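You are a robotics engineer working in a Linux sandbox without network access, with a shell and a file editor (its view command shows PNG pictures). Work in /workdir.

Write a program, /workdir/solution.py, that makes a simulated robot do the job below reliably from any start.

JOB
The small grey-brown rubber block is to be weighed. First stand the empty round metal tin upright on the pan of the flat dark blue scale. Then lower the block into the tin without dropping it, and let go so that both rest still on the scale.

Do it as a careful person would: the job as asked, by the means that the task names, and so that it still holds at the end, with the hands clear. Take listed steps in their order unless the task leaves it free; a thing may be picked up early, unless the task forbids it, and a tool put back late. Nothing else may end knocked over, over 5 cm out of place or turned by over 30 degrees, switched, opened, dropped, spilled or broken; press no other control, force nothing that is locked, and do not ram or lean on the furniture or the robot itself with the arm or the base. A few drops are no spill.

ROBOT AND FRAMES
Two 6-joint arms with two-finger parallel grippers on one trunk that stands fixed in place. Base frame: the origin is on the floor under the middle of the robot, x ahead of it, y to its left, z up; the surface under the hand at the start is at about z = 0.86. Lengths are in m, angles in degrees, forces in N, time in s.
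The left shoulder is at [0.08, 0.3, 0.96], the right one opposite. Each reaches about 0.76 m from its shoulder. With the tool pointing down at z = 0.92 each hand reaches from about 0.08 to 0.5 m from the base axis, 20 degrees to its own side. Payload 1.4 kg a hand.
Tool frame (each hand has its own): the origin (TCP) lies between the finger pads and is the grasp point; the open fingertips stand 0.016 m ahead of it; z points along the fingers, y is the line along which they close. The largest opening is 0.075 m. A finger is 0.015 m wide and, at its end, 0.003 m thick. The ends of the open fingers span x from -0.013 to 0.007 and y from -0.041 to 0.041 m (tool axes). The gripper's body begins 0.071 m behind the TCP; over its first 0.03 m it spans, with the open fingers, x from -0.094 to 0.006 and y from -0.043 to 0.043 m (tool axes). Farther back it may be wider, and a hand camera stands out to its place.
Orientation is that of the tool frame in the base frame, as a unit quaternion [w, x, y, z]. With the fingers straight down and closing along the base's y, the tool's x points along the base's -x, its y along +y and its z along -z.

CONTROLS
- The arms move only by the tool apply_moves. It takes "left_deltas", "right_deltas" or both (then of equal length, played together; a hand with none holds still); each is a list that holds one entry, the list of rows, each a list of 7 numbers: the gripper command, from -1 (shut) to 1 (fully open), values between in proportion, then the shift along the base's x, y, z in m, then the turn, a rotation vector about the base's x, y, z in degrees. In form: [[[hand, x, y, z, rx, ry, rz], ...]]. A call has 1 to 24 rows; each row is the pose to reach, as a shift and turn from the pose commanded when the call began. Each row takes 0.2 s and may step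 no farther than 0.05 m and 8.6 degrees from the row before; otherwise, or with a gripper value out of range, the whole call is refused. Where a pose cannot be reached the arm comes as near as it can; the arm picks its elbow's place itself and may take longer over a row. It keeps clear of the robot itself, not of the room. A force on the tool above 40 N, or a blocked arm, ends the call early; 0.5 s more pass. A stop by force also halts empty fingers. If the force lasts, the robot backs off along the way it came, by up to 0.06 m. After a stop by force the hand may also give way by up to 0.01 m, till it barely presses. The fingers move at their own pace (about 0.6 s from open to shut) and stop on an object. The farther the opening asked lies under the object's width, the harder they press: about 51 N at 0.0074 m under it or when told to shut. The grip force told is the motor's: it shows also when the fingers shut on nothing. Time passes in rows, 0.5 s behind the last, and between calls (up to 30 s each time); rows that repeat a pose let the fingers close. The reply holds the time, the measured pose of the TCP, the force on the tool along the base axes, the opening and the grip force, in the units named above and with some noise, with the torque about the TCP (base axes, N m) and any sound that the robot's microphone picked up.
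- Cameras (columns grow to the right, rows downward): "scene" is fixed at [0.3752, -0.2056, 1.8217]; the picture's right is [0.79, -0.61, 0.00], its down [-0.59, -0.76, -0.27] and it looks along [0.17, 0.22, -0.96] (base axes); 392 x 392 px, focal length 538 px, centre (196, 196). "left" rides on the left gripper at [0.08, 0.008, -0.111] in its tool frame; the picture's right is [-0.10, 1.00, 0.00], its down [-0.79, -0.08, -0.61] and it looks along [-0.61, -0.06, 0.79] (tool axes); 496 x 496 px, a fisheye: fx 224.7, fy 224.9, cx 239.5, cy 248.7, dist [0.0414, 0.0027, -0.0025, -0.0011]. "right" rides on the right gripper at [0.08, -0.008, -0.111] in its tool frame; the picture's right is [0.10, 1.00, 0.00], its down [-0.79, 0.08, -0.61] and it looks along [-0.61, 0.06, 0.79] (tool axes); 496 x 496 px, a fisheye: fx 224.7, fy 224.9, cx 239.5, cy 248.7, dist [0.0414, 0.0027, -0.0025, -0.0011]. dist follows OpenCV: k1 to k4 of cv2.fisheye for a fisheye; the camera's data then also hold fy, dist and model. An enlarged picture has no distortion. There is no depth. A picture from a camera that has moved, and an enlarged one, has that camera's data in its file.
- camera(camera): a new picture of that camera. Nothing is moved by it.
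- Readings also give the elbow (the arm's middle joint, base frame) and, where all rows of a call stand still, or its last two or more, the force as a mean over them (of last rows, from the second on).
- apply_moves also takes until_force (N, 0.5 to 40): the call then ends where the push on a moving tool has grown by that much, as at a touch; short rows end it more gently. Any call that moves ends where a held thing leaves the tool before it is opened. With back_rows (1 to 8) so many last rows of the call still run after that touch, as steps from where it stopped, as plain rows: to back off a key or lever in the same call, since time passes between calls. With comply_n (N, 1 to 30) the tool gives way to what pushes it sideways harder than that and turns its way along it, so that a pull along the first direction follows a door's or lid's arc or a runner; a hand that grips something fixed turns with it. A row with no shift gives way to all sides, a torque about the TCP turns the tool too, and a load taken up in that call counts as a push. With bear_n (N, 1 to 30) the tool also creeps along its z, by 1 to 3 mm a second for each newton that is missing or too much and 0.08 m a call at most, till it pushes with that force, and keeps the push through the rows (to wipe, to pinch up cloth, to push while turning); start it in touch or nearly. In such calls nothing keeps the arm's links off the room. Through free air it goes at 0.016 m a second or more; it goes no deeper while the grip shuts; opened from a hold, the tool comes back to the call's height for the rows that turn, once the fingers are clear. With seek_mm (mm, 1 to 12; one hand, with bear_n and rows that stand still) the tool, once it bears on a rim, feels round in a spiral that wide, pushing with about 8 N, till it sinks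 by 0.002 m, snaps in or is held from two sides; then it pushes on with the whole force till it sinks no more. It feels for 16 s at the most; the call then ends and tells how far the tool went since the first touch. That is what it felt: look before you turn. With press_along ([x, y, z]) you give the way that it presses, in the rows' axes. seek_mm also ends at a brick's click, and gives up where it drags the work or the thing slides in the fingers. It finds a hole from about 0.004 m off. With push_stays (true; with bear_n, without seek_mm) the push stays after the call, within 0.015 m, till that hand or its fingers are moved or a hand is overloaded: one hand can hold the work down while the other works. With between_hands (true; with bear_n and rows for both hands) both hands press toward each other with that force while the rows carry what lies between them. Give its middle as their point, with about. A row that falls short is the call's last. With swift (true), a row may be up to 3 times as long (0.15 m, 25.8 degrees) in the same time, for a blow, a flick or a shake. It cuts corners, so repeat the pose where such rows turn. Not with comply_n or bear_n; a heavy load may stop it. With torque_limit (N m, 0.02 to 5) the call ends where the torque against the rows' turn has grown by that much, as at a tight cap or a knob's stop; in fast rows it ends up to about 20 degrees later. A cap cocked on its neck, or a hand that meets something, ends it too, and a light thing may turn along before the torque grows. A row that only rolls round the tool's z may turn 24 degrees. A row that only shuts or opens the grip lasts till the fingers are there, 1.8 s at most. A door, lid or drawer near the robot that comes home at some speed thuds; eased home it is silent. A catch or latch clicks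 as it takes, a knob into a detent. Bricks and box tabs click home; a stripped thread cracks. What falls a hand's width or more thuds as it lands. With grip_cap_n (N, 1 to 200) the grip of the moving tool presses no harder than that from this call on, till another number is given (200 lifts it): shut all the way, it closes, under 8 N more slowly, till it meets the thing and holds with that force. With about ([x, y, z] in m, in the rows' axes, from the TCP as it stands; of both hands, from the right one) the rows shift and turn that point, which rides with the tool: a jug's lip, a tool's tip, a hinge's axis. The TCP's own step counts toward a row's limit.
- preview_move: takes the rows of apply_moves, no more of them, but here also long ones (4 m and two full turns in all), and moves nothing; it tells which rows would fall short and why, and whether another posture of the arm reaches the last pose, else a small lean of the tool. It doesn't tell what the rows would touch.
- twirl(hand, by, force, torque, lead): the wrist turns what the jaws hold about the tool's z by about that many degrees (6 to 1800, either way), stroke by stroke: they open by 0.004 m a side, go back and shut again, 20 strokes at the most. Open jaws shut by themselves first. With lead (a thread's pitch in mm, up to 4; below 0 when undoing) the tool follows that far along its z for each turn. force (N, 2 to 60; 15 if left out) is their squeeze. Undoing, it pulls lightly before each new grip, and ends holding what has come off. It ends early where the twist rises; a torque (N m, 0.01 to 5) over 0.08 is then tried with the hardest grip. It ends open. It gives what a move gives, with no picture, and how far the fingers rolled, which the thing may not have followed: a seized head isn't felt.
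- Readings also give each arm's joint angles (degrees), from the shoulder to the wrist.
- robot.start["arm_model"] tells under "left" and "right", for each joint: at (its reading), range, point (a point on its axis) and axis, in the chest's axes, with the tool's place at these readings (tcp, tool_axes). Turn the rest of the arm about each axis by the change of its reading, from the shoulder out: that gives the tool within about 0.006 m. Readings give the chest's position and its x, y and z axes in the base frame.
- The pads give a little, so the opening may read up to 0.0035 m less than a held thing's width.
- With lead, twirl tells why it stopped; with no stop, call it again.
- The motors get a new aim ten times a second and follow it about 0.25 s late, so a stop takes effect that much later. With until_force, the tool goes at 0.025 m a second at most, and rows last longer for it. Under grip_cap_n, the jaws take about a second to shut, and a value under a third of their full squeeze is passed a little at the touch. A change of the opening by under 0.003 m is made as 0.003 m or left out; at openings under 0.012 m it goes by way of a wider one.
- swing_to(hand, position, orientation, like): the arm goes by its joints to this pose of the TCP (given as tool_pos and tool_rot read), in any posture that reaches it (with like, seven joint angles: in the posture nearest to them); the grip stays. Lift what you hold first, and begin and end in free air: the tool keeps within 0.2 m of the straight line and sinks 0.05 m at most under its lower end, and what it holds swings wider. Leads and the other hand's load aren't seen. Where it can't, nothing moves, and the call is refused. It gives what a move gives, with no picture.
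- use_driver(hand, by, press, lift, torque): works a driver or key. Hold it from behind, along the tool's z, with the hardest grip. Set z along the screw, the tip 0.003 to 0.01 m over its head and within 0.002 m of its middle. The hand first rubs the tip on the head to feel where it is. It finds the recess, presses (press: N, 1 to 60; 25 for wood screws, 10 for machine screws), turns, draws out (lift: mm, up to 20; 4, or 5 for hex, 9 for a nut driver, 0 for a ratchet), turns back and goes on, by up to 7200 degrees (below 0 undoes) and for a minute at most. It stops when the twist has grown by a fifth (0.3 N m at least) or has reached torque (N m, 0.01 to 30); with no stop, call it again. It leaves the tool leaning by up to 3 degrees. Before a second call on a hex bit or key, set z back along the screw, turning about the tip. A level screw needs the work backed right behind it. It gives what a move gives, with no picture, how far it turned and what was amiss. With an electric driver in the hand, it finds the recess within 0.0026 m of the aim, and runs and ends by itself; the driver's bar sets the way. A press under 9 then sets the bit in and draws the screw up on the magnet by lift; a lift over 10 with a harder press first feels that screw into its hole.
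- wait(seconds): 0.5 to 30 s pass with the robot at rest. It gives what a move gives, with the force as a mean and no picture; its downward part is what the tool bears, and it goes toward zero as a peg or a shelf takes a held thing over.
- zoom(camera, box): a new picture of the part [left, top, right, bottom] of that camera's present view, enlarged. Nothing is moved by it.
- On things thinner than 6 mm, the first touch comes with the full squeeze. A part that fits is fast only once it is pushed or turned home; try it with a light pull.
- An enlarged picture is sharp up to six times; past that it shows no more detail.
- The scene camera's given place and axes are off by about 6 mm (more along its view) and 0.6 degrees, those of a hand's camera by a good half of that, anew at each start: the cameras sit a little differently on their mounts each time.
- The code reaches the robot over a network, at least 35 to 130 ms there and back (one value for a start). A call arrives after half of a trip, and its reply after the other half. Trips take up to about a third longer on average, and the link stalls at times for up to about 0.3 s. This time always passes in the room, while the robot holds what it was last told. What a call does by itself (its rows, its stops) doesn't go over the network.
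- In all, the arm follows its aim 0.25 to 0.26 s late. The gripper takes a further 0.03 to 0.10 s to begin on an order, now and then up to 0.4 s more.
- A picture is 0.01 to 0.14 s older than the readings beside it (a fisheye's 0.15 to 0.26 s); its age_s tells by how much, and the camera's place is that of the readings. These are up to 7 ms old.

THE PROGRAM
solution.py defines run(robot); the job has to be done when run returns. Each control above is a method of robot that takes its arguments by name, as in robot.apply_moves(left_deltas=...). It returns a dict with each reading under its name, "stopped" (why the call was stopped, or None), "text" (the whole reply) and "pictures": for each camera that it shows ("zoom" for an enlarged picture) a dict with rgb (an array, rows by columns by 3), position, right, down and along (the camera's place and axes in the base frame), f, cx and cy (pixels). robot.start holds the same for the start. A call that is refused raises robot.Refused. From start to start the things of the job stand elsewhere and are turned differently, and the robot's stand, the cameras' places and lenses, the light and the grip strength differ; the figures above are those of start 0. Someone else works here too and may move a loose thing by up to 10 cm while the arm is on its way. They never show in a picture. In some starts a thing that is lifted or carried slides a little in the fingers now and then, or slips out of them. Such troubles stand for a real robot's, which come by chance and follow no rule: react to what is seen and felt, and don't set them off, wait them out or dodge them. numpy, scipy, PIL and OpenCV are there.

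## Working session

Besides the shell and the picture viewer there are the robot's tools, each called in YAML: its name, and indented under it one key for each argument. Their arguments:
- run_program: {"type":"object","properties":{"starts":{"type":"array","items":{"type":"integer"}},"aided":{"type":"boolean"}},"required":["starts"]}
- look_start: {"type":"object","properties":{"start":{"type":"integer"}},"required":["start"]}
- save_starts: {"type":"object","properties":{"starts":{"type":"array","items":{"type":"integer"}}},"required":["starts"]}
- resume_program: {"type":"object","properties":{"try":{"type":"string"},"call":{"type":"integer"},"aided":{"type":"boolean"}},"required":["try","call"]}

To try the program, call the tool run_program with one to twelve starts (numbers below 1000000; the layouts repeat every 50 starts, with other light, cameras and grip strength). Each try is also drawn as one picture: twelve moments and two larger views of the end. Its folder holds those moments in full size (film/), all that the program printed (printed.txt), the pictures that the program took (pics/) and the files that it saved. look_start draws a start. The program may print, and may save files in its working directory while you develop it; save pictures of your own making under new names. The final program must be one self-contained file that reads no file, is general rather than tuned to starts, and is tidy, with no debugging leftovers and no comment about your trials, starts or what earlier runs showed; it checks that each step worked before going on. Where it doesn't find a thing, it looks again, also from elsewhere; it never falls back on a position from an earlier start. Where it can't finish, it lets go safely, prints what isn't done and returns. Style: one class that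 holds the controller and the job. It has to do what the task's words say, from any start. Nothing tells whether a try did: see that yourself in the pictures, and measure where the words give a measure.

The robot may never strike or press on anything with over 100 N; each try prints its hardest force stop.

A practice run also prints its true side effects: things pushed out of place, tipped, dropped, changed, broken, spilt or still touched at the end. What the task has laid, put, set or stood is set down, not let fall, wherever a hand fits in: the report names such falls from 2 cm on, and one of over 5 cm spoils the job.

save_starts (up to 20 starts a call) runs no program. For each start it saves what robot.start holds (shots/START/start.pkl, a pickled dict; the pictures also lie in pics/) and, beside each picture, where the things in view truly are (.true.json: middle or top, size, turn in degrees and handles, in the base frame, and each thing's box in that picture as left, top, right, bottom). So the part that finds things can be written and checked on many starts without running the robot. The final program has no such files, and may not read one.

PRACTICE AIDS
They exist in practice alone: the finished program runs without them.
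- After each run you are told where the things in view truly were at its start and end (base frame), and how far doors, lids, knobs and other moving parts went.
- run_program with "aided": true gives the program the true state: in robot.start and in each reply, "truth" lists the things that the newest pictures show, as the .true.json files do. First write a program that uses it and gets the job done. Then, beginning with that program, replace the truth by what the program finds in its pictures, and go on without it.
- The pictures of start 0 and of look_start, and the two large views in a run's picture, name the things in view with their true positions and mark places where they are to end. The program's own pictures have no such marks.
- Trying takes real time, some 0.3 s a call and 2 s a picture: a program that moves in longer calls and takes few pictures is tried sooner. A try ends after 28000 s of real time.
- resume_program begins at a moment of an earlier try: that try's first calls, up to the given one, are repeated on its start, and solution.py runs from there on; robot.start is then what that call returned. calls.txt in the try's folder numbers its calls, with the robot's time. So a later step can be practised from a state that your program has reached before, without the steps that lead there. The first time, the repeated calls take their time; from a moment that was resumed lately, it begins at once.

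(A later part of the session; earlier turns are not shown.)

```bash
cd /workdir && cat src/e_ctl.py dev/debug.py dev/summ.py
```

```text
# ---------------------------------------------------------------- the robot

CRUISE = BENCH + 0.14
ROUNDS = 16


class Weighing:
    """The controller and the job. A step that goes wrong raises RuntimeError, and the job starts over from a new look."""

    def __init__(self, robot):
        self.robot = robot
        self.reading = robot.start
        chest = np.array(robot.start["chest position"])
        self.arms = [make_arm(name, robot.start["arm_model"][name], chest) for name in ARMS]
        for arm in self.arms:
            arm.command = self.read_pose(arm)
        self.things, self.bare, self.front = {}, {}, None
        self.settings = 0  # how often the tin has been set on the pan
        self.leeway = 0.03  # how far from the pan's middle the empty tin may be left standing
        self.undone = ["tin", "block"]
        self.dead_ends = 0  # rounds in a row that didn't even lead to a plan

    # ------------------------------------------------------------ moving

    def read_pose(self, arm):
        w, x, y, z = self.reading[arm.name + "_tool_rot"]
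        pose = shift(*self.reading[arm.name + "_tool_pos"])
        pose[:3, :3] = Rotation.from_quat([x, y, z, w]).as_matrix()
        return pose

    def pose(self, arm):
        return corrected(arm, self.read_pose(arm))

    def aim(self, arm):
        return corrected(arm, arm.command)

    def width(self, arm):
        return self.reading[arm.name + "_grip_width"]

    def holds(self, arm):
        return arm.load is not None and max(0.0015, arm.load.width - 0.01) < self.width(arm) < arm.load.width + 0.006

    def send(self, arm, commands):
        """Run through commanded poses, one a row."""
        grip = 2 * arm.opening / FULL_OPENING - 1
        for first in range(0, len(commands), 24):
            batch = commands[first:first + 24]
            twists = [twist_between(arm.command, pose) for pose in batch]
            rows = [[grip, *t[:3].tolist(), *np.degrees(t[3:]).tolist()] for t in twists]
            self.reading = self.robot.apply_moves(**{arm.name + "_deltas": [rows]})
            if self.reading["stopped"]:
                pose = self.read_pose(arm)
                arm.command = shift(*turn(2, bearing(arm, pose))[:3, :3] @ SAG) @ pose
                raise RuntimeError(self.reading["stopped"])
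            arm.command = batch[-1]
            if arm.load and not self.holds(arm):
                raise RuntimeError(f"the {arm.load.shape.name} is not in the fingers")

    def move(self, arm, *goals, pace=0.04):
        """Go through true poses, easing in and out, at no more than pace metres a row."""
        arm.parked = False
        path = [self.aim(arm)]
        for goal in goals:
            count = 2 + int(np.abs(twist_between(path[-1], goal) * [100, 100, 100, 20, 20, 20]).sum())
            path += [within_reach(arm, pose, 0.001) for pose in arc(arm, path[-1], goal, np.linspace(0, 1, count)[1:])]
        path = [arm.command, *corrected(arm, np.array(path[1:]), inverse=True)]
        twists = np.array([twist_between(a, b) for a, b in zip(path, path[1:])])
        run = np.r_[0, np.cumsum(np.maximum(np.linalg.norm(twists[:, :3], axis=1) / pace,
                                            np.linalg.norm(twists[:, 3:], axis=1) / np.radians(7.5)) + 1e-9)]
        count = int(run[-1]) + 2
        speeds = np.minimum(1, 0.5 * np.minimum(np.arange(1, count + 1), np.arange(count, 0, -1)))
        marks = np.interp(np.cumsum(speeds) / speeds.sum() * run[-1], run, np.arange(len(run)))
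        steps = np.minimum(marks.astype(int), len(twists) - 1)
        self.send(arm, [nudged(path[i], (mark - i) * twists[i]) for i, mark in zip(steps, marks)] + [path[-1]])

    def travel(self, arm, goal):
        """Take the empty hand to a pose, over the top of everything."""
        self.move(arm, *[within_reach(arm, lifted(pose, max(0, CRUISE - pose[2, 3]))) for pose in (self.aim(arm), goal)],
                  within_reach(arm, goal))

    def park(self, arm, outward=40):
        if arm.parked != outward:
            self.travel(arm, shift(*arm.base) @ turn(2, outward * arm.side) @ shift(0.28, 0, CRUISE + 0.03) @ hand_axes(20))
            arm.parked = outward

    def make_way(self, arm):
        for other in self.arms:
            if other is not arm:
                self.park(other)

    def settle(self, arm, goal, tolerance=0.002):
        """Trim the command until the soft joints have really brought the tool to the goal."""
        goal = within_reach(arm, goal, 0.001)
        for gain in (1.0, 0.8, 0.8):
            miss = twist_between(self.pose(arm), goal)
            if np.linalg.norm(miss[:2]) < tolerance and -0.012 < miss[2] < 0.002:
                break
            self.move(arm, nudged(self.aim(arm), gain * miss * [1, 1, 0.7, 0.5, 0.5, 0.5]))

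    def lower(self, arm, goal, beyond=0.0):
        """Feel down to the goal, or by beyond past it, until the tool is borne. Returns the height left over.

        The joints stick, most of all when they start, so a touch that comes early has to be a firmer one.
        """
        pressed, started = 0.0, False
        for _ in range(30):
            miss = twist_between(self.pose(arm), goal)
            height = -miss[2]
            limit = np.interp(height, [0.004, 0.01], [0.0065, 0.014]) if started else 0.022
            if height < 0.0015 - beyond or pressed > limit:
                break
            step = np.clip(height - 0.006, min(0.004, max(height + beyond, 0.002)), 0.012)
            step = min(step, max(limit - pressed, 0.004))
            trim = miss * [0.7, 0.7, 0, 0.5, 0.5, 0.5] * (pressed < 0.003 or not started)
            self.move(arm, nudged(self.aim(arm), trim - [0, 0, step, 0, 0, 0]))
            gone = height - (self.pose(arm)[2, 3] - goal[2, 3])
            pressed, started = (0.0, True) if gone > 0.65 * step else (pressed + step - gone, started)
        if pressed > 0.004:
            self.move(arm, lifted(self.aim(arm), pressed - 0.002))
        return self.pose(arm)[2, 3] - goal[2, 3]

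    def grip(self, arm, opening):
        arm.opening = min(opening, FULL_OPENING)
        self.send(arm, [arm.command] * 2)

    # ------------------------------------------------------------ looking

    def hand_view(self, arm, box=None):
        """A picture from a hand's camera, placed where that camera truly is."""
        if box is None:
            picture = self.robot.camera(camera=arm.name)["pictures"][arm.name]
        else:
            picture = self.robot.zoom(camera=arm.name, box=box)["pictures"]["zoom"]
        view = make_view(picture)
        view.pose = self.pose(arm) @ shift(*arm.mount) @ np.linalg.inv(self.read_pose(arm)) @ view.pose
        return view

    def behind_hand(self, arm, view, with_load=True):
        """A mask of what the fingers and their load hide."""
        parts = [finger_points(part, self.width(arm), side)
                 for side in (1, -1) for part in (FINGER, np.vstack([FINGER[[0, -1]], FINGER_ROOT]))]
        if arm.load and with_load:
            parts.append(carried(arm.load.held, arm.load.shape.surface))
        return np.max([cover(view, carried(self.pose(arm), part)) for part in parts], 0)

    def calibrate(self, arm):
        """Find from the fingers how the camera sits on its mount, and from the scale how far the readings are off."""
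        scale = self.things["scale"]
        self.make_way(arm)
        for back, aside, tilt in ((0.08, 0, 32), (0.15, 8, 25), (0.12, -8, 36)):
            arm.opening = FULL_OPENING
            self.travel(arm, shift(*arm.base) @ turn(2, bearing(arm, scale.pose) + aside)
                        @ shift(min(distance(arm, scale.pose), 0.58) - back, 0, CRUISE + 0.03) @ hand_axes(tilt))
            view, tool, read = self.hand_view(arm, [150, 160, 330, 340]), self.pose(arm), self.read_pose(arm)
            fingers = fit(view, FINGERS, tool, loose([0.003, 0.003, 0.005], [0.3] * 3, view.pose))
            if fingers.match < 0.5:
                continue
            arm.mount = arm.mount + (np.linalg.inv(fingers.pose) @ tool)[:3, 3]
            view = self.hand_view(arm)
            seen = fit(view, SCALE, scale.pose, loose([0.01] * 3, [3] * 3, lever=scale.pose[:3, 3] - tool[:3, 3]),
                       self.behind_hand(arm, view))
            if seen.match > 0.4:
                error = twist_between(read, scale.pose @ np.linalg.inv(seen.pose) @ tool)
                arm.error = nudged(np.eye(4), (error.reshape(2, 3) @ turn(2, bearing(arm, read))[:3, :3]).ravel())
                arm.calibrated = True
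                return
        raise RuntimeError(f"the {arm.name} hand's camera doesn't find the scale")

    def views(self):
        """Views of the work area: from above, then again with the arms elsewhere, then from the hands."""
        for outward in (40, 62):
            for arm in self.arms:
                self.park(arm, outward)
            yield make_view(self.robot.camera(camera="scene")["pictures"]["scene"])
        for arm in self.arms:
            self.make_way(arm)
            for inward, radius in ((10, 0.42), (35, 0.47)):
                self.travel(arm, shift(*arm.base) @ turn(2, -inward * arm.side) @ shift(radius, 0, CRUISE + 0.05) @ hand_axes(25))
                view = self.hand_view(arm)
                view.free &= 1 - self.behind_hand(arm, view)
                yield view

    def survey(self):
        """Find the scale, the tin and the block afresh."""
        found, views = {}, []
        for view in self.views():
            views.append(view)
            unsearched = [view]
            for name in [name for name in LIES if name not in found]:
                for where in unsearched:
                    seen = search(where, name, found)
                    if seen:
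                        found[name] = self.faced(where, seen) if name == "scale" else seen
                        break
                else:
                    break
                unsearched = views
            else:
                self.things = found
                self.front = self.front or min(carried(t.pose, t.shape.surface)[:, 0].min() for t in found.values())
                self.bare = {name: empty_places(views[0], name, found, self.front) for name in ("tin", "block")}
                return
        raise RuntimeError(f"the {name} can't be found")

    def faced(self, view, scale):
        """The scale with its x axis pointing away from its display."""
        poses = [scale.pose @ turn(2, half) for half in (0, 180)]
        known = self.things.get("scale")
        if known is None:
            scale.pose = max(poses, key=lambda pose: patch(view, pose @ shift(*DISPLAY_MIDDLE), [0.01, 0.03], 0.022).mean())
            return scale
        scale.pose = max(poses, key=lambda pose: pose[:3, 0] @ known.pose[:3, 0])
        return known if np.linalg.norm(scale.pose[:3, 3] - known.pose[:3, 3]) < 0.005 else scale

    def look_at(self, arm, view, known, stray):
        """A close sighting of a thing, which has to lie within stray of where it was seen before."""
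        name, hidden = known.shape.name, self.behind_hand(arm, view)
        lean = 1.2 if lean_of(known.pose) < 3 else 5
        modes = loose([0.008, 0.008, 0.004], [lean, lean, {"scale": 1.5, "tin": 0, "block": 5}[name]])
        seen = max((fit(view, shape, known.pose, modes, hidden) for shape in LIES[name]), key=lambda s: s.match)
        if (seen.match < LEAST_CLOSE_MATCH[name] or seen.shape is not known.shape
                or np.linalg.norm(middle_of(seen) - middle_of(known)) > stray):
            raise RuntimeError(f"the {name} is not where it was")
        return seen

    def look_at_load(self, arm, view):
        """Find how the held thing sits in the fingers by now."""
        load, tool = arm.load, self.pose(arm)
        guess = tool @ load.held
        if load.shape is TIN:
            shape, hidden, degrees = TIN, 0, [2.5, 7, 0]
        else:
            shape = rubber(self.width(arm) + 0.001, load.shape.size[2])
            hidden, degrees = self.behind_hand(arm, view, with_load=False), [1.5, 7, 1.5]
        seen = fit(view, shape, guess, loose([0.005, 0.001, 0.005], degrees, guess, guess[:3, 3] - tool[:3, 3]), hidden)
        if seen.match < LEAST_CLOSE_MATCH[shape.name]:
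            raise RuntimeError(f"the {shape.name} doesn't sit right in the fingers")
        load.held = np.linalg.inv(tool) @ seen.pose

    # ------------------------------------------------------------ handling

    def pick(self, step):
        arm, way, name = step.arm, step.way, step.name
        self.make_way(arm)
        arm.opening = way.opening
        back = 0.035 if name == "tin" else 0.01
        self.travel(arm, lifted(self.things[name].pose @ step.grasp @ shift(z=-back), 0.06 - 0.8 * back))
        thing = self.look_at(arm, self.hand_view(arm), self.things[name], 0.028)
        grasp = thing.pose @ step.grasp
        if slack(arm, grasp) < -0.008:
            raise RuntimeError(f"the {name} is out of reach")
        self.move(arm, lifted(grasp, 0.022), pace=0.02)
        self.settle(arm, lifted(grasp, 0.026), 0.005)
        self.look_at(arm, self.hand_view(arm), thing, 0.009)
        if self.lower(arm, grasp) > 0.007:
            raise RuntimeError(f"the fingers don't get down round the {name}")
        self.grip(arm, 0)
        origin = shift(*thing.pose[:3, 3]) @ turn(2, yaw_of(thing.pose) + step.spin)
        arm.load = SimpleNamespace(shape=thing.shape, width=way.width, hold=way.hold, held=np.linalg.inv(way.hold),
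                                   origin=origin)
        if not self.holds(arm):
            raise RuntimeError(f"the fingers didn't catch the {name}")
        self.move(arm, lifted(origin @ way.hold, 0.038), pace=0.015)
        self.look_at_load(arm, self.hand_view(arm))

    def carry(self, arm, tool):
        """Take the load to a pose of the tool, no higher than it takes to clear the other things."""
        load, lifts = arm.load, np.arange(0, 0.12, 0.005)
        foot = carried(load.held, load.shape.surface[load.shape.surface[:, 2] == 0])
        balls = np.vstack([hand_balls(load.width), np.c_[foot, np.zeros(len(foot))]])
        route = np.array([within_reach(arm, pose) for pose in arc(arm, self.aim(arm), tool, np.linspace(0, 1, 25))])
        obstacles = others(self.things, load.shape.name)
        room = clearance(shift(z=lifts)[:, None] @ route, balls, obstacles)
        heights = uniform_filter1d(maximum_filter1d(lifts[np.minimum(room, 0.03).argmax(0)], 9), 5)
        self.move(arm, *(shift(z=heights) @ route), tool, pace=0.03)

    def setting_pose(self, arm, goal, in_tin):
        """The tool's pose that puts the load on the goal, as level as the arm can hold it there."""
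        load = arm.load
        level = goal @ np.linalg.inv(load.held)
        nominal = twist_between(level, goal @ load.hold)[3:]
        options = []
        for part in np.linspace(0, 1, 6):
            tool = nudged(level, np.r_[0, 0, 0, part * nominal])
            surface = carried(tool @ load.held, load.shape.surface)
            tool[:3, 3] += goal[:3, 3] - np.r_[surface[:, :2].mean(0), surface[:, 2].min()]
            spare = min(slack(arm, tool), slack(arm, lifted(tool, 0.05 * in_tin)) + TIPPING_GAIN)
            room = clearance(tool, hand_balls(load.width), [self.things["scale"]])
            tilt = np.degrees(np.arccos(-tool[2, 2]))
            cost = (lean_of(tool @ load.held) / 4) ** 2 + in_tin * tightness(tilt)
            options.append((cost + (max(0.004 - spare, 0) / 0.002) ** 2 + (max(0.008 - room, 0) / 0.003) ** 2, tool))
        return min(options, key=lambda option: option[0])[1]

    def place(self, step):
        arm, goal = step.arm, step.goal
        in_tin = step.final and step.name == "block"
        rise = TIN.size[2] + 0.022 if in_tin else 0.038
        self.carry(arm, lifted(self.setting_pose(arm, goal, in_tin), rise))
        for _ in range(3):
            for look in range(2 if in_tin else 1):
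                view = self.hand_view(arm)
                self.look_at_load(arm, view)
                if step.final:
                    goal = self.goal_as_seen(arm, view, step)
                tool = self.setting_pose(arm, goal, in_tin)
                self.settle(arm, lifted(tool, rise - 0.012), 0.002 if in_tin else 0.005)
            if self.lower(arm, tool, beyond=0.012) < 0.014:
                return self.release(arm)
            self.move(arm, lifted(tool, rise + 0.01), pace=0.015)
        raise RuntimeError(f"the {step.name} doesn't go down to its place")

    def goal_as_seen(self, arm, view, step):
        """The step's goal, moved along with the hand camera's sighting of the scale or the tin."""
        name = "scale" if step.name == "tin" else "tin"
        known = self.things[name]
        seen = self.look_at(arm, view, known, 0.035)
        if name == "tin":
            return shift(*middle_of(seen) - middle_of(known)) @ step.goal
        return shift(*(seen.pose @ np.linalg.inv(known.pose) @ step.goal)[:3, 3] - step.goal[:3, 3]) @ step.goal

    def release(self, arm):
        """Open the fingers a little and draw them out upward."""
        wall = self.width(arm) < 0.01
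        arm.load = None
        self.grip(arm, self.width(arm) + (0.024 if wall else 0.012))
        self.move(arm, lifted(self.aim(arm) @ shift(z=-0.008), 0.07), pace=0.015)

    def let_go(self, arm):
        """After a setback: put back what is still held, and free the hand."""
        if self.holds(arm):
            tool = self.setting_pose(arm, arm.load.origin, False)
            self.move(arm, lifted(self.aim(arm), 0.04), pace=0.015)
            self.carry(arm, lifted(tool, 0.035))
            self.lower(arm, tool, beyond=0.03)
        if not arm.parked:
            self.release(arm)

    # ------------------------------------------------------------ the job

    def plan(self):
        """The next step. A tin on the pan is moved again if it stands badly, or out of reach for the block."""
        names = self.undone[:1]
        if names == ["block"] and self.settings < 3:
            aside = np.linalg.norm(off_middle(self.things["scale"], self.things["tin"].pose))
            names.insert(0 if aside > self.leeway else 1, "tin")
        for name in names:
            step = plan_step(name, self.arms, self.things, self.bare)
            if step:
                return step
        raise RuntimeError(f"no way is found to move the {self.undone[0]}")

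    def work(self):
        """Look at how things stand, and do the next step."""
        self.dead_ends += 1
        self.free_hands()
        self.survey()
        things = self.things
        self.undone = ["tin"] * (not is_on_pan(things)) + ["block"] * (not is_in_tin(things))
        if not self.undone:
            return
        for arm in self.arms:
            if not arm.calibrated:
                self.calibrate(arm)
        step = self.plan()
        self.dead_ends = 0
        step.arm.failures.append((step.name, step.way.tilt))
        self.pick(step)
        self.place(step)
        step.arm.failures.pop()
        if step.name == "tin" and step.final:
            self.settings += 1
            self.leeway = np.linalg.norm(off_middle(things["scale"], step.goal)) + 0.02

    def free_hands(self):
        for arm in self.arms:
            if arm.troubled:
                self.let_go(arm)
                arm.troubled = False
        for arm in self.arms:
            self.park(arm)

    def attempt(self, action):
        try:
            action()
            return True
        except (RuntimeError, self.robot.Refused) as setback:
            print("Setback:", setback)
            for arm in self.arms:
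                arm.troubled = not arm.parked
            return False

    def run(self):
        for _ in range(ROUNDS):
            self.attempt(self.work)
            if not self.undone or self.dead_ends == 3:
                break
        if not any(self.attempt(self.free_hands) for _ in range(3)):
            print("Not done: the hands are not clear.")
        for name in self.undone:
            print(f"Not done: the {name} was not seen to rest", "on the pan." if name == "tin" else "in the tin.")
        if not self.undone:
            print("The tin stands on the pan, with the block in it.")


def run(robot):
    Weighing(robot).run()


# ======== development wrapper
import pickle,time,re
NAME={'scale':'bench scale','tin':'tack tin','block':'crepe rubber block'}
np.set_printoptions(suppress=True,precision=3,linewidth=200)
MM=np.array([1e3,1e3,1e3,57.3,57.3,57.3])
LOG=open('dbg.txt','w'); FITS=[]; _fit=fit
def say(*a): print(*a,file=LOG,flush=True)
def fit(view,shape,guess,modes,hidden=0):
    r=_fit(view,shape,guess,modes,hidden)
    FITS.append(dict(view=getattr(view,'n',None),vpose=view.pose.copy(),name=shape.name,size=getattr(shape,'size',None),guess=guess,modes=modes,pose=r.pose.copy(),match=r.match,hidden=np.packbits(hidden) if np.ndim(hidden) else None))
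    if view.dist is not None or shape is FINGERS: say('     fit',getattr(view,'n',None),shape.name,'m%.2f sh%.2f su%.1f'%(r.match,r.shown,r.surprise),(twist_between(guess,r.pose)*MM).round(1))
    return r
PICS=[]; _mv=make_view
def make_view(p):
    v=_mv(p); v.n=len(PICS); PICS.append(p); return v
class Spy:
    def __init__(s,robot): s.r=robot; s.start=robot.start; s.Refused=robot.Refused; s.truth={}; s.n=0; s.upd(robot.start)
    def upd(s,r):
        for t in r.get('truth',[]): s.truth[t['name']]=t
        return r
    def __getattr__(s,k):
        def f(**a):
            s.n+=1; r=s.upd(getattr(s.r,k)(**a))
            if k=='apply_moves':
                odd=[l for l in r['text'].split('\n') if not re.match(r'(left|right|chest|time_s|stops so far)',l)]
                if odd: say('   TEXT',odd)
            return r
        return f
    def tell(s):
        return ' '.join(f"{k}{s.truth[NAME[k]]['centre']}t{s.truth[NAME[k]]['tilt']}f{s.truth[NAME[k]]['foot_top_z'][0]}" for k in('tin','block') if NAME[k] in s.truth)
class X(Weighing):
    def st(s,arm,tag):
        say(f"  [{s.robot.n} {s.reading['time_s']:.0f}s] {tag} {arm.name[0]} w{s.width(arm)} F{s.reading[arm.name+'_contact_force']} tcp{s.pose(arm)[:3,3].round(4)} lag{(twist_between(arm.command,s.read_pose(arm))*MM).round(1)[:3]} sl{slack(arm,s.aim(arm))*1e3:.0f}",s.robot.tell())
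    def send(s,arm,c):
        try: super().send(arm,c)
        finally: s.st(arm,'send%d'%len(c))
    def survey(s):
        try: super().survey()
        finally: say('SURVEY',{k:(middle_of(t).round(3).tolist(),round(float(yaw_of(t.pose))),round(float(lean_of(t.pose))),round(float(t.match),2),float(t.shape.size[2])) for k,t in s.things.items()},{k:len(b) for k,b in s.bare.items()})
    def calibrate(s,arm):
        super().calibrate(arm); say('CALIB',arm.name,(arm.mount*1e3).round(1),(twist_between(np.eye(4),arm.error)*MM).round(1))
    def pick(s,p):
        G=s.things[p.name].pose@p.grasp
        m=f"STEP {p.name} {p.arm.name} c{p.cost:.1f} tilt{p.way.tilt} lean{np.degrees(np.arcsin(abs(G[2,1]))):.0f} final {p.final} goal{p.goal[:3,3].round(3)} sl{slack(p.arm,G)*1e3:.0f}/{slack(p.arm,p.goal@p.way.hold)*1e3:.0f}"
        say(m); print(m); super().pick(p)
    def lower(s,arm,goal,beyond=0.0):
        say(' LOWER to',goal[:3,3].round(4)); r=super().lower(arm,goal,beyond); say(' LOWERED',(twist_between(goal,s.pose(arm))*MM).round(1)); return r
    def look_at_load(s,arm,view):
        super().look_at_load(arm,view); say(' LOAD',(twist_between(np.eye(4),arm.load.hold@arm.load.held)*MM).round(1),'seen',middle_of(SimpleNamespace(shape=arm.load.shape,pose=s.pose(arm)@arm.load.held)))
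    def look_at(s,arm,view,known,stray):
        r=super().look_at(arm,view,known,stray); say(' SEEN',known.shape.name,middle_of(r),'off %.0f'%(1e3*np.linalg.norm(middle_of(r)-middle_of(known))),stray); return r
    def work(s):
        try: return super().work()
        except Exception as e: say('SETBACK',e); raise
def run(robot):
    t=time.process_time()
    try: X(Spy(robot)).run()
    finally: pickle.dump((PICS,FITS),open('log.pkl','wb')); say('cpu',time.process_time()-t)
import sys,glob,re
for d in sorted(glob.glob(f'runs/{sys.argv[1]}_*'),key=lambda d:int(d.split('start')[1])):
    t=open(d+'/dbg.txt').read().split('\n')
    print(d,[l[:110] for l in t if 'TEXT' in l or 'SETBACK' in l], 'low',[round(float(re.findall(r'-?[\d.]+',l)[2])) for l in t if 'LOWERED' in l])
```

run_program:
  starts: [72,50,0,59,78,100]
  aided: true

```text
start 72: the program ran to its end; ended at 107 s after 72 calls; force stops 0; side effects: none; picture: runs/011_start72/film.png
truly, at the start (base frame, m): tack tin middle [0.74, -0.212, 0.885], turned -7.0 degrees; bench scale pan top [0.648, 0.014, 0.882], turned -90.0 degrees; crepe rubber block middle [0.545, -0.255, 0.871], turned -58.0 degrees; bench scale tare button middle [0.529, -0.064, 0.883], slid to -0.0 (shut 0.0, open 0.002); tissue sheet middle [0.59, -0.51, 0.86], its own corners [[0.728, -0.653, 0.86], [0.712, -0.353, 0.86], [0.452, -0.367, 0.86], [0.468, -0.667, 0.86]], 100% lying open; bench scale middle [0.63, 0.014, 0.871], turned -90.0 degrees; inspection ticket middle [0.84, -0.25, 0.86], turned -89.0 degrees; inspection ticket middle [0.84, -0.36, 0.86], turned -87.0 degrees
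truly, at the end (base frame, m): tack tin middle [0.613, -0.016, 0.907], turned 41.0 degrees; bench scale pan top [0.648, 0.014, 0.882], turned -90.0 degrees; crepe rubber block middle [0.613, -0.016, 0.897], turned 28.0 degrees; tissue sheet middle [0.59, -0.51, 0.86], its own corners [[0.728, -0.653, 0.86], [0.712, -0.353, 0.86], [0.452, -0.367, 0.86], [0.468, -0.667, 0.86]], 100% lying open
truly, parts that move: bench scale tare button slides from 0 (shut) to 2 (open) mm: -0 at the start, -0 to -0 on the way, -0 at the end; detector switch turns from 0 (shut) to 90 (open) degrees: 0 at the start, 0 to 0 on the way, 0 at the end
STEP tin right c12.6 tilt50 lean22 final True goal[ 0.616 -0.017  0.882] sl18/35
STEP block right c8.3 tilt46 lean0 final True goal[ 0.618 -0.017  0.886] sl53/14
The tin stands on the pan, with the block in it.

start 50: the program ran to its end; ended at 151 s after 100 calls; force stops 0; side effects: none; picture: runs/011_start50/film.png
truly, at the start (base frame, m): tack tin middle [0.647, -0.147, 0.885], turned -3.0 degrees; bench scale pan top [0.598, 0.081, 0.882], turned -90.0 degrees; crepe rubber block middle [0.506, -0.107, 0.871], turned 101.0 degrees; tissue sheet middle [0.54, -0.51, 0.86], its own corners [[0.678, -0.653, 0.86], [0.662, -0.353, 0.86], [0.402, -0.367, 0.86], [0.418, -0.667, 0.86]], 100% lying open; bench scale middle [0.58, 0.081, 0.871], turned -90.0 degrees; bench scale tare button middle [0.479, 0.003, 0.883], slid to -0.0 (shut 0.0, open 0.002); inspection ticket middle [0.79, -0.25, 0.86], turned -89.0 degrees; inspection ticket middle [0.79, -0.36, 0.86], turned -87.0 degrees; inspection ticket middle [0.79, -0.47, 0.86], turned -89.0 degrees
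truly, at the end (base frame, m): tack tin middle [0.575, 0.084, 0.907], turned -5.0 degrees; bench scale pan top [0.598, 0.081, 0.882], turned -90.0 degrees; crepe rubber block middle [0.575, 0.085, 0.897], turned 157.0 degrees; tissue sheet middle [0.54, -0.51, 0.86], its own corners [[0.678, -0.653, 0.86], [0.662, -0.353, 0.86], [0.402, -0.367, 0.86], [0.418, -0.667, 0.86]], 100% lying open
truly, parts that move: bench scale tare button slides from 0 (shut) to 2 (open) mm: -0 at the start, -0 to -0 on the way, -0 at the end; detector switch turns from 0 (shut) to 90 (open) degrees: 0 at the start, 0 to 0 on the way, 0 at the end
STEP tin right c9.6 tilt50 lean6 final True goal[0.578 0.09  0.882] sl50/28
STEP block right c8.5 tilt38 lean0 final False goal[ 0.5  -0.09  0.86] sl8/77
Setback: the block is out of reach
STEP block right c13.2 tilt42 lean0 final False goal[ 0.5  -0.11  0.86] sl7/66
STEP block left c4.0 tilt38 lean0 final True goal[0.574 0.089 0.886] sl13/43
The tin stands on the pan, with the block in it.

start 0: the program ran to its end; ended at 113 s after 72 calls; force stops 0; side effects: none; picture: runs/011_start0/film.png
truly, at the start (base frame, m): tack tin middle [0.647, -0.147, 0.885], turned -3.0 degrees; bench scale pan top [0.598, 0.081, 0.882], turned -90.0 degrees; crepe rubber block middle [0.506, -0.107, 0.871], turned 101.0 degrees; tissue sheet middle [0.54, -0.51, 0.86], its own corners [[0.678, -0.653, 0.86], [0.662, -0.353, 0.86], [0.402, -0.367, 0.86], [0.418, -0.667, 0.86]], 100% lying open; bench scale middle [0.58, 0.081, 0.871], turned -90.0 degrees; bench scale tare button middle [0.479, 0.003, 0.883], slid to -0.0 (shut 0.0, open 0.002); inspection ticket middle [0.79, -0.25, 0.86], turned -89.0 degrees; inspection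 ticket middle [0.79, -0.47, 0.86], turned -89.0 degrees
truly, at the end (base frame, m): tack tin middle [0.597, 0.073, 0.907], turned -3.0 degrees; bench scale pan top [0.598, 0.081, 0.882], turned -90.0 degrees; crepe rubber block middle [0.597, 0.073, 0.897], turned 154.0 degrees; tissue sheet middle [0.54, -0.51, 0.86], its own corners [[0.678, -0.653, 0.86], [0.662, -0.353, 0.86], [0.402, -0.367, 0.86], [0.418, -0.667, 0.86]], 100% lying open
truly, parts that move: bench scale tare button slides from 0 (shut) to 2 (open) mm: -0 at the start, -0 to -0 on the way, -0 at the end; detector switch turns from 0 (shut) to 90 (open) degrees: 0 at the start, 0 to 0 on the way, 0 at the end
STEP tin right c10.0 tilt50 lean6 final True goal[0.588 0.069 0.882] sl53/23
STEP block left c9.1 tilt42 lean0 final True goal[0.59  0.07  0.886] sl12/35
Setback: the block is not where it was
STEP block left c4.6 tilt38 lean0 final True goal[0.59  0.07  0.886] sl38/19
The tin stands on the pan, with the block in it.

start 59: the program ran to its end; ended at 127 s after 87 calls; force stops 0; side effects: none; picture: runs/011_start59/film.png
truly, at the start (base frame, m): tack tin middle [0.716, -0.195, 0.885], turned 30.0 degrees; bench scale pan top [0.694, 0.1, 0.882], turned -90.0 degrees; crepe rubber block middle [0.494, -0.113, 0.871], turned 167.0 degrees; tissue sheet middle [0.59, -0.46, 0.86], its own corners [[0.728, -0.603, 0.86], [0.712, -0.303, 0.86], [0.452, -0.317, 0.86], [0.468, -0.617, 0.86]], 100% lying open; bench scale tare button middle [0.575, 0.022, 0.883], slid to -0.0 (shut 0.0, open 0.002); bench scale middle [0.676, 0.1, 0.871], turned -90.0 degrees; inspection ticket middle [0.84, -0.31, 0.86], turned -87.0 degrees
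truly, at the end (base frame, m): tack tin middle [0.652, 0.117, 0.907], turned 98.0 degrees; bench scale pan top [0.694, 0.1, 0.882], turned -90.0 degrees; crepe rubber block middle [0.653, 0.117, 0.897], turned 166.0 degrees; tissue sheet middle [0.59, -0.46, 0.86], its own corners [[0.728, -0.603, 0.86], [0.712, -0.303, 0.86], [0.452, -0.317, 0.86], [0.468, -0.617, 0.86]], 100% lying open
truly, parts that move: bench scale tare button slides from 0 (shut) to 2 (open) mm: -0 at the start, -0 to -0 on the way, -0 at the end
STEP tin right c13.5 tilt50 lean14 final False goal[ 0.62 -0.11  0.86] sl26/80
STEP tin left c10.8 tilt50 lean22 final True goal[0.66  0.108 0.882] sl22/34
STEP block left c6.4 tilt42 lean0 final True goal[0.653 0.111 0.886] sl23/12
The tin stands on the pan, with the block in it.

start 78: the program ran to its end; ended at 89 s after 62 calls; force stops 0; side effects: none; picture: runs/011_start78/film.png
truly, at the start (base frame, m): tack tin middle [0.682, -0.174, 0.885], turned -173.0 degrees; bench scale pan top [0.648, 0.033, 0.882], turned -90.0 degrees; crepe rubber block middle [0.443, -0.184, 0.871], turned 16.0 degrees; tissue sheet middle [0.59, -0.41, 0.86], its own corners [[0.728, -0.553, 0.86], [0.712, -0.253, 0.86], [0.452, -0.267, 0.86], [0.468, -0.567, 0.86]], 100% lying open; bench scale tare button middle [0.529, -0.045, 0.883], slid to -0.0 (shut 0.0, open 0.002); bench scale middle [0.63, 0.033, 0.871], turned -90.0 degrees; inspection ticket middle [0.84, -0.26, 0.86], turned -87.0 degrees; inspection ticket middle [0.84, -0.37, 0.86], turned -89.0 degrees
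truly, at the end (base frame, m): tack tin middle [0.616, 0.0, 0.907], turned -163.0 degrees; bench scale pan top [0.648, 0.033, 0.882], turned -90.0 degrees; crepe rubber block middle [0.616, 0.0, 0.897], turned 25.0 degrees; tissue sheet middle [0.59, -0.41, 0.86], its own corners [[0.728, -0.553, 0.86], [0.712, -0.253, 0.86], [0.452, -0.267, 0.86], [0.468, -0.567, 0.86]], 100% lying open
truly, parts that move: bench scale tare button slides from 0 (shut) to 2 (open) mm: -0 at the start, -0 to -0 on the way, -0 at the end
STEP tin right c9.5 tilt45 lean6 final True goal[0.636 0.008 0.882] sl29/30
STEP block right c7.5 tilt46 lean0 final True goal[0.641 0.013 0.886] sl74/15
The tin stands on the pan, with the block in it.

start 100: the program ran to its end; ended at 111 s after 71 calls; force stops 0; side effects: none; picture: runs/011_start100/film.png
truly, at the start (base frame, m): tack tin middle [0.647, -0.147, 0.885], turned -3.0 degrees; bench scale pan top [0.598, 0.081, 0.882], turned -90.0 degrees; crepe rubber block middle [0.506, -0.107, 0.871], turned 101.0 degrees; tissue sheet middle [0.54, -0.51, 0.86], its own corners [[0.678, -0.653, 0.86], [0.662, -0.353, 0.86], [0.402, -0.367, 0.86], [0.418, -0.667, 0.86]], 100% lying open; bench scale middle [0.58, 0.081, 0.871], turned -90.0 degrees; bench scale tare button middle [0.479, 0.003, 0.883], slid to -0.0 (shut 0.0, open 0.002); inspection ticket middle [0.79, -0.25, 0.86], turned -89.0 degrees; inspection ticket middle [0.79, -0.47, 0.86], turned -89.0 degrees
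truly, at the end (base frame, m): tack tin middle [0.585, 0.084, 0.907], turned -5.0 degrees; bench scale pan top [0.598, 0.081, 0.882], turned -90.0 degrees; crepe rubber block middle [0.585, 0.085, 0.897], turned 159.0 degrees; tissue sheet middle [0.54, -0.51, 0.86], its own corners [[0.678, -0.653, 0.86], [0.662, -0.353, 0.86], [0.402, -0.367, 0.86], [0.418, -0.667, 0.86]], 100% lying open
truly, parts that move: bench scale tare button slides from 0 (shut) to 2 (open) mm: -0 at the start, -0 to -0 on the way, -0 at the end; detector switch turns from 0 (shut) to 90 (open) degrees: 0 at the start, 0 to 0 on the way, 0 at the end
STEP tin right c8.2 tilt50 lean6 final True goal[0.58  0.107 0.882] sl61/25
STEP block left c7.4 tilt38 lean0 final True goal[0.583 0.108 0.886] sl3/30
Setback: the block is not where it was
STEP block left c4.3 tilt34 lean0 final True goal[0.583 0.108 0.886] sl15/15
The tin stands on the pan, with the block in it.
```

```bash
cd /workdir && python dev/summ.py 011 && grep -v '   fit' runs/011_start72/dbg.txt | cut -c1-220 | sed -n 1,200p
```

```text
runs/011_start0 ['SETBACK the block is not where it was'] low [1, 2, 1, -1]
runs/011_start50 ['SETBACK the block is out of reach'] low [-1, 2, 1, -2, 1, -2]
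runs/011_start59 [] low [1, 4, -1, 3, -4, 0]
runs/011_start72 [] low [-1, 1, -2, 6]
runs/011_start78 [] low [1, 3, 0, 2]
runs/011_start100 ['SETBACK the block is not where it was'] low [0, 1, 1, -1]
  [1 3s] send11 l w0.075 F[0.7, -0.1, 0.8] tcp[0.275 0.48  1.029] lag[ 0.4  0.5 -1.3] sl36 tin[0.74, -0.212, 0.885]t0f0.86 block[0.545, -0.255, 0.871]t0f0.86
  [2 6s] send12 r w0.075 F[2.1, -1.5, 1.7] tcp[ 0.275 -0.479  1.03 ] lag[ 0.5  0.6 -0.3] sl36 tin[0.74, -0.212, 0.885]t0f0.86 block[0.545, -0.255, 0.871]t0f0.86
SURVEY {'scale': ([0.632, 0.017, 0.871], 1, 0, 0.61, 0.022), 'tin': ([0.745, -0.207, 0.885], 0, 0, 0.73, 0.05), 'block': ([0.552, -0.252, 0.871], -58, 0, 0.58, 0.022)} {'tin': 1, 'block': 16}
  [4 11s] send15 l w0.075 F[-5.3, 2.7, -3.5] tcp[0.507 0.079 1.032] lag[-0.6  0.6  1.9] sl13 tin[0.74, -0.212, 0.885]t0f0.86 block[0.545, -0.255, 0.871]t0f0.86
CALIB left [ 0.7  3.6 -3.3] [-0.1 -4.   6.4  1.4 -2.9 -1.1]
  [7 15s] send15 l w0.075 F[4.5, 1.7, 2.5] tcp[0.277 0.481 1.03 ] lag[2.9 0.6 0.2] sl32 tin[0.74, -0.212, 0.885]t0f0.86 block[0.545, -0.255, 0.871]t0f0.86
  [8 19s] send15 r w0.075 F[-3.3, -1.6, -2.8] tcp[ 0.496 -0.059  1.034] lag[-1.2 -1.   3.6] sl13 tin[0.74, -0.212, 0.885]t0f0.86 block[0.545, -0.255, 0.871]t0f0.86
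CALIB right [-0.7  1.1 -2.7] [ 2.1 -0.2  4.4 -0.4 -1.8  2.5]
STEP tin right c12.6 tilt50 lean22 final True goal[ 0.616 -0.017  0.882] sl18/35
  [11 23s] send13 r w0.044 F[0.8, 1.1, 1.3] tcp[ 0.69  -0.245  0.961] lag[-0.9  2.2  7.2] sl26 tin[0.74, -0.212, 0.885]t0f0.86 block[0.545, -0.255, 0.871]t0f0.86
 SEEN tin [ 0.744 -0.213  0.888] off 6 0.028
  [13 25s] send5 r w0.044 F[0.4, 1.1, 0.0] tcp[ 0.716 -0.257  0.931] lag[-1.   2.   6.5] sl16 tin[0.74, -0.212, 0.885]t0f0.86 block[0.545, -0.255, 0.871]t0f0.86
 SEEN tin [ 0.744 -0.213  0.888] off 1 0.009
 LOWER to [ 0.717 -0.259  0.903]
  [15 27s] send3 r w0.044 F[-2.4, 1.0, 1.3] tcp[ 0.718 -0.259  0.923] lag[ 0.   1.8 10. ] sl18 tin[0.74, -0.212, 0.885]t0f0.86 block[0.545, -0.255, 0.871]t0f0.86
  [16 28s] send3 r w0.044 F[6.5, 2.1, 2.2] tcp[ 0.717 -0.259  0.91 ] lag[-0.3  2.1  9.6] sl21 tin[0.74, -0.212, 0.885]t0f0.86 block[0.545, -0.255, 0.871]t0f0.86
  [17 29s] send3 r w0.044 F[-0.3, -0.1, 1.3] tcp[ 0.718 -0.259  0.907] lag[ 0.1  2.  10. ] sl22 tin[0.74, -0.212, 0.885]t0f0.86 block[0.545, -0.255, 0.871]t0f0.86
  [18 30s] send3 r w0.044 F[-0.2, -0.4, 1.3] tcp[ 0.718 -0.259  0.902] lag[0.9 2.1 9.3] sl23 tin[0.74, -0.212, 0.885]t0f0.86 block[0.545, -0.255, 0.871]t0f0.86
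 LOWERED [ 0.9  0.2 -0.7  0.1 -0.1 -0. ]
  [19 32s] send2 r w0.0043 F[-4.4, -1.0, 1.7] tcp[ 0.719 -0.259  0.901] lag[1.6 2.2 8.7] sl23 tin[0.742, -0.212, 0.898]t16f0.854 block[0.545, -0.255, 0.871]t0f0.86
  [20 34s] send7 r w0.0043 F[8.5, 1.7, 0.3] tcp[ 0.684 -0.262  0.93 ] lag[ -1.   -1.3 -11.7] sl2 tin[0.706, -0.221, 0.908]t3f0.879 block[0.545, -0.255, 0.871]t0f0.86
 LOAD [ 0.7 -3.5 -3.7 -2.4  1.1 -0. ] seen [ 0.71  -0.218  0.91 ]
  [22 37s] send9 r w0.0043 F[7.7, 2.8, 0.8] tcp[ 0.631 -0.069  0.95 ] lag[ -1.4  -3.1 -12.4] sl27 tin[0.612, -0.022, 0.931]t1f0.905 block[0.545, -0.255, 0.871]t0f0.86
 LOAD [ 0.3 -3.5 -4.2 -2.7  1.3 -0. ] seen [ 0.614 -0.02   0.932]
 SEEN scale [0.632 0.017 0.874] off 3 0.035
  [24 38s] send3 r w0.0043 F[9.8, 3.6, 1.4] tcp[ 0.633 -0.067  0.952] lag[ -1.2  -4.  -12.9] sl27 tin[0.614, -0.02, 0.932]t1f0.906 block[0.545, -0.255, 0.871]t0f0.86
 LOWER to [ 0.633 -0.067  0.927]
  [25 40s] send3 r w0.0043 F[-3.9, -2.0, -2.2] tcp[ 0.632 -0.068  0.938] lag[ -2.1  -4.9 -14.3] sl34 tin[0.613, -0.021, 0.92]t1f0.894 block[0.545, -0.255, 0.871]t0f0.86
  [26 41s] send3 r w0.0043 F[5.0, 2.0, 0.7] tcp[ 0.634 -0.065  0.938] lag[-1.2 -3.2 -9.6] sl37 tin[0.614, -0.018, 0.92]t2f0.893 block[0.545, -0.255, 0.871]t0f0.86
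  [27 42s] send3 r w0.0043 F[4.6, 1.5, 1.3] tcp[ 0.633 -0.065  0.934] lag[-1.4 -3.1 -9.1] sl39 tin[0.614, -0.018, 0.915]t2f0.888 block[0.545, -0.255, 0.871]t0f0.86
  [28 44s] send3 r w0.0043 F[4.3, 1.8, 0.3] tcp[ 0.633 -0.066  0.93 ] lag[-1.5 -3.  -8.6] sl41 tin[0.614, -0.018, 0.912]t2f0.885 block[0.545, -0.255, 0.871]t0f0.86
  [29 45s] send3 r w0.0043 F[7.0, 0.5, 0.4] tcp[ 0.634 -0.066  0.927] lag[-0.7 -2.2 -7.3] sl42 tin[0.615, -0.018, 0.909]t2f0.882 block[0.545, -0.255, 0.871]t0f0.86
  [30 46s] send3 r w0.0043 F[4.9, 1.4, 0.0] tcp[ 0.634 -0.065  0.928] lag[ 0.5 -1.3 -3. ] sl43 tin[0.615, -0.018, 0.91]t3f0.881 block[0.545, -0.255, 0.871]t0f0.86
  [31 47s] send3 r w0.0043 F[1.6, 0.6, 0.8] tcp[ 0.635 -0.065  0.928] lag[ 0.9 -1.   0.9] sl45 tin[0.616, -0.017, 0.91]t3f0.881 block[0.545, -0.255, 0.871]t0f0.86
  [32 48s] send3 r w0.0043 F[-1.4, -0.2, -2.1] tcp[ 0.635 -0.065  0.928] lag[ 0.8 -1.1 -5. ] sl43 tin[0.615, -0.017, 0.91]t3f0.881 block[0.545, -0.255, 0.871]t0f0.86
 LOWERED [ 1.8  1.3  0.7  0.6 -1.2  0.2]
  [33 50s] send2 r w0.0282 F[-0.9, -1.5, -1.5] tcp[ 0.634 -0.065  0.927] lag[ 0.2 -1.2 -5.4] sl43 tin[0.616, -0.017, 0.907]t0f0.882 block[0.545, -0.255, 0.871]t0f0.86
  [34 52s] send8 r w0.0282 F[0.2, 0.2, -3.0] tcp[ 0.628 -0.069  0.994] lag[ -0.2  -1.5 -14. ] sl17 tin[0.616, -0.017, 0.907]t0f0.882 block[0.545, -0.255, 0.871]t0f0.86
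  [35 56s] send17 r w0.0282 F[2.9, -1.1, 1.4] tcp[ 0.279 -0.48   1.03 ] lag[ 4.3 -0.3  0.4] sl34 tin[0.616, -0.017, 0.907]t0f0.882 block[0.545, -0.255, 0.871]t0f0.86
SURVEY {'scale': ([0.632, 0.017, 0.871], 1, 0, 0.61, 0.022), 'tin': ([0.618, -0.017, 0.907], 0, 0, 0.77, 0.05), 'block': ([0.552, -0.252, 0.871], -58, 0, 0.58, 0.022)} {'tin': 1, 'block': 18}
STEP block right c8.3 tilt46 lean0 final True goal[ 0.618 -0.017  0.886] sl53/14
  [37 61s] send13 r w0.0747 F[0.9, 0.0, 1.0] tcp[ 0.551 -0.247  0.947] lag[1.2 2.2 7.4] sl32 tin[0.616, -0.017, 0.907]t0f0.882 block[0.545, -0.255, 0.871]t0f0.86
 SEEN block [ 0.551 -0.259  0.875] off 8 0.028
  [39 62s] send4 r w0.0747 F[3.0, 2.0, 0.6] tcp[ 0.552 -0.258  0.905] lag[-0.3  3.5 -1.3] sl52 tin[0.616, -0.017, 0.907]t0f0.882 block[0.545, -0.255, 0.871]t0f0.86
  [40 64s] send3 r w0.0747 F[6.0, 3.0, 0.2] tcp[ 0.552 -0.262  0.905] lag[-0.7  2.9 -4.8] sl52 tin[0.616, -0.017, 0.907]t0f0.882 block[0.545, -0.255, 0.871]t0f0.86
  [41 65s] send3 r w0.0747 F[4.9, 2.9, -0.6] tcp[ 0.552 -0.263  0.907] lag[-1.1  2.3 -5.3] sl51 tin[0.616, -0.017, 0.907]t0f0.882 block[0.545, -0.255, 0.871]t0f0.86
  [42 66s] send3 r w0.0747 F[1.1, 0.0, -2.0] tcp[ 0.552 -0.263  0.908] lag[-1.4  1.6 -6.8] sl51 tin[0.616, -0.017, 0.907]t0f0.882 block[0.545, -0.255, 0.871]t0f0.86
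 SEEN block [ 0.55  -0.26   0.875] off 1 0.009
 LOWER to [ 0.552 -0.262  0.884]
  [44 68s] send3 r w0.0747 F[2.1, 0.6, 1.1] tcp[ 0.553 -0.262  0.902] lag[-0.4  1.8  0. ] sl55 tin[0.616, -0.017, 0.907]t0f0.882 block[0.545, -0.255, 0.871]t0f0.86
  [45 69s] send3 r w0.0747 F[1.5, 0.1, 2.4] tcp[ 0.554 -0.262  0.895] lag[1.2 1.6 4.5] sl59 tin[0.616, -0.017, 0.907]t0f0.882 block[0.545, -0.255, 0.871]t0f0.86
  [46 70s] send3 r w0.0747 F[-0.9, -0.7, 1.8] tcp[ 0.552 -0.262  0.89 ] lag[0.3 1.7 4.6] sl59 tin[0.616, -0.017, 0.907]t0f0.882 block[0.545, -0.255, 0.871]t0f0.86
  [47 72s] send3 r w0.0747 F[0.0, 0.3, 1.3] tcp[ 0.554 -0.261  0.889] lag[2.  2.3 7.6] sl60 tin[0.616, -0.017, 0.907]t0f0.882 block[0.545, -0.255, 0.871]t0f0.86
  [48 73s] send3 r w0.0747 F[-3.6, -0.2, 0.8] tcp[ 0.552 -0.262  0.882] lag[0.6 1.7 4.5] sl61 tin[0.616, -0.017, 0.907]t0f0.882 block[0.545, -0.255, 0.871]t0f0.86
 LOWERED [-1.  -0.4 -2.1  0.1 -0.1 -0.1]
  [49 75s] send2 r w0.0462 F[-4.4, -1.9, 0.0] tcp[ 0.553 -0.262  0.882] lag[1.6 1.7 4.5] sl61 tin[0.616, -0.017, 0.907]t0f0.882 block[0.545, -0.255, 0.871]t0f0.86
  [50 76s] send5 r w0.0462 F[-2.5, -0.4, -2.5] tcp[ 0.55  -0.262  0.91 ] lag[ -3.1  -0.2 -11.7] sl45 tin[0.616, -0.017, 0.907]t0f0.882 block[0.542, -0.255, 0.899]t2f0.886
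 LOAD [ 0.5 -0.5  2.2  0.7 -1.5  0.8] seen [ 0.547 -0.26   0.904]
  [52 80s] send15 r w0.0462 F[-2.7, -1.7, -0.3] tcp[ 0.618 -0.017  0.98 ] lag[-2.3 -2.9  3.6] sl2 tin[0.616, -0.017, 0.907]t0f0.882 block[0.61, -0.022, 0.97]t4f0.957
 LOAD [-0.9  0.5  1.7  0.4 -0.6  0.1] seen [ 0.614 -0.019  0.972]
 SEEN tin [ 0.617 -0.015  0.91 ] off 3 0.035
  [54 82s] send3 r w0.0462 F[-3.5, -2.7, -2.1] tcp[ 0.62  -0.014  0.965] lag[-4.2 -4.5 -2.1] sl1 tin[0.616, -0.017, 0.907]t0f0.882 block[0.612, -0.019, 0.956]t3f0.943
  [55 83s] send3 r w0.0462 F[-2.3, -1.5, -0.9] tcp[ 0.623 -0.011  0.965] lag[-2.2 -3.1 -3.4] sl2 tin[0.616, -0.017, 0.907]t0f0.882 block[0.615, -0.016, 0.955]t4f0.941
  [56 85s] send3 r w0.0462 F[-0.8, -0.7, 0.0] tcp[ 0.623 -0.012  0.965] lag[-0.9 -2.3 -4.5] sl3 tin[0.616, -0.017, 0.907]t0f0.882 block[0.615, -0.016, 0.955]t4f0.941
 LOAD [-0.9  0.3  1.6  0.2 -0.7  0.2] seen [ 0.62  -0.013  0.957]
 SEEN tin [ 0.618 -0.016  0.91 ] off 4 0.035
  [58 86s] send3 r w0.0462 F[2.9, 1.8, 0.5] tcp[ 0.62  -0.013  0.957] lag[ -2.4  -1.7 -15. ] sl4 tin[0.616, -0.017, 0.907]t0f0.882 block[0.612, -0.017, 0.947]t3f0.934
  [59 88s] send3 r w0.0462 F[-4.4, -1.3, -2.7] tcp[ 0.622 -0.013  0.97 ] lag[-1.6 -0.9 -7.6] sl1 tin[0.616, -0.017, 0.907]t0f0.882 block[0.613, -0.016, 0.961]t4f0.947
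 LOWER to [ 0.622 -0.014  0.908]
  [60 89s] send3 r w0.0462 F[-6.4, -3.5, -1.9] tcp[ 0.62  -0.013  0.966] lag[-3.1 -0.8 -0.2] sl1 tin[0.616, -0.017, 0.907]t0f0.882 block[0.611, -0.016, 0.957]t3f0.944
  [61 90s] send3 r w0.0462 F[-12.9, -5.4, -3.2] tcp[ 0.621 -0.013  0.954] lag[-3.4 -0.7  0.2] sl1 tin[0.616, -0.017, 0.907]t0f0.882 block[0.611, -0.015, 0.945]t2f0.932
  [62 92s] send3 r w0.0462 F[-0.5, 0.1, 0.1] tcp[ 0.621 -0.013  0.946] lag[-3.7  0.3  4.2] sl2 tin[0.616, -0.017, 0.907]t0f0.882 block[0.612, -0.015, 0.937]t2f0.925
  [63 93s] send3 r w0.0462 F[6.3, 2.9, 1.1] tcp[ 0.622 -0.013  0.93 ] lag[-3.3  0.6  0.5] sl3 tin[0.615, -0.017, 0.907]t0f0.882 block[0.612, -0.015, 0.921]t0f0.909
  [64 94s] send3 r w0.0462 F[2.9, 1.9, 0.7] tcp[ 0.621 -0.014  0.915] lag[-4.   0.  -2.9] sl7 tin[0.613, -0.017, 0.907]t0f0.882 block[0.611, -0.016, 0.906]t0f0.895
  [65 95s] send3 r w0.0462 F[-0.6, -0.1, -0.7] tcp[ 0.622 -0.014  0.914] lag[-3.7 -0.1 -0.3] sl8 tin[0.613, -0.017, 0.907]t0f0.882 block[0.612, -0.016, 0.904]t0f0.893
  [66 96s] send3 r w0.0462 F[-6.0, -3.1, -0.9] tcp[ 0.622 -0.013  0.912] lag[-3.1  0.3  2.1] sl9 tin[0.613, -0.017, 0.907]t0f0.882 block[0.613, -0.016, 0.903]t0f0.892
  [67 98s] send3 r w0.0462 F[0.0, 0.2, 1.3] tcp[ 0.623 -0.013  0.912] lag[-2.1  0.5  6. ] sl10 tin[0.613, -0.017, 0.907]t0f0.882 block[0.614, -0.015, 0.903]t0f0.892
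  [68 99s] send3 r w0.0462 F[-8.2, -3.5, -1.9] tcp[ 0.623 -0.014  0.914] lag[-2.6  0.1  0.8] sl8 tin[0.613, -0.017, 0.907]t0f0.882 block[0.613, -0.016, 0.904]t0f0.893
 LOWERED [ 1.1  0.1  5.7  0.2 -0.1 -0.1]
  [69 101s] send2 r w0.0583 F[-5.7, -2.6, -0.7] tcp[ 0.622 -0.013  0.915] lag[-3.4  0.5  1.9] sl8 tin[0.613, -0.016, 0.907]t0f0.882 block[0.613, -0.016, 0.897]t0f0.886
  [70 103s] send8 r w0.0583 F[6.6, 3.4, 1.0] tcp[ 0.604 -0.024  0.979] lag[ 1.1  1.8 -9.1] sl1 tin[0.613, -0.016, 0.907]t0f0.882 block[0.613, -0.016, 0.897]t0f0.886
  [71 107s] send18 r w0.0583 F[2.0, -1.1, 1.5] tcp[ 0.279 -0.482  1.031] lag[ 4.  -2.2  1.3] sl34 tin[0.613, -0.016, 0.907]t0f0.882 block[0.613, -0.016, 0.897]t0f0.886
SURVEY {'scale': ([0.632, 0.017, 0.871], 1, 0, 0.61, 0.022), 'tin': ([0.618, -0.014, 0.907], 0, 0, 0.81, 0.05), 'block': ([0.615, -0.014, 0.897], 30, 0, 0.65, 0.022)} {'tin': 10, 'block': 18}
cpu 8.403261081
```

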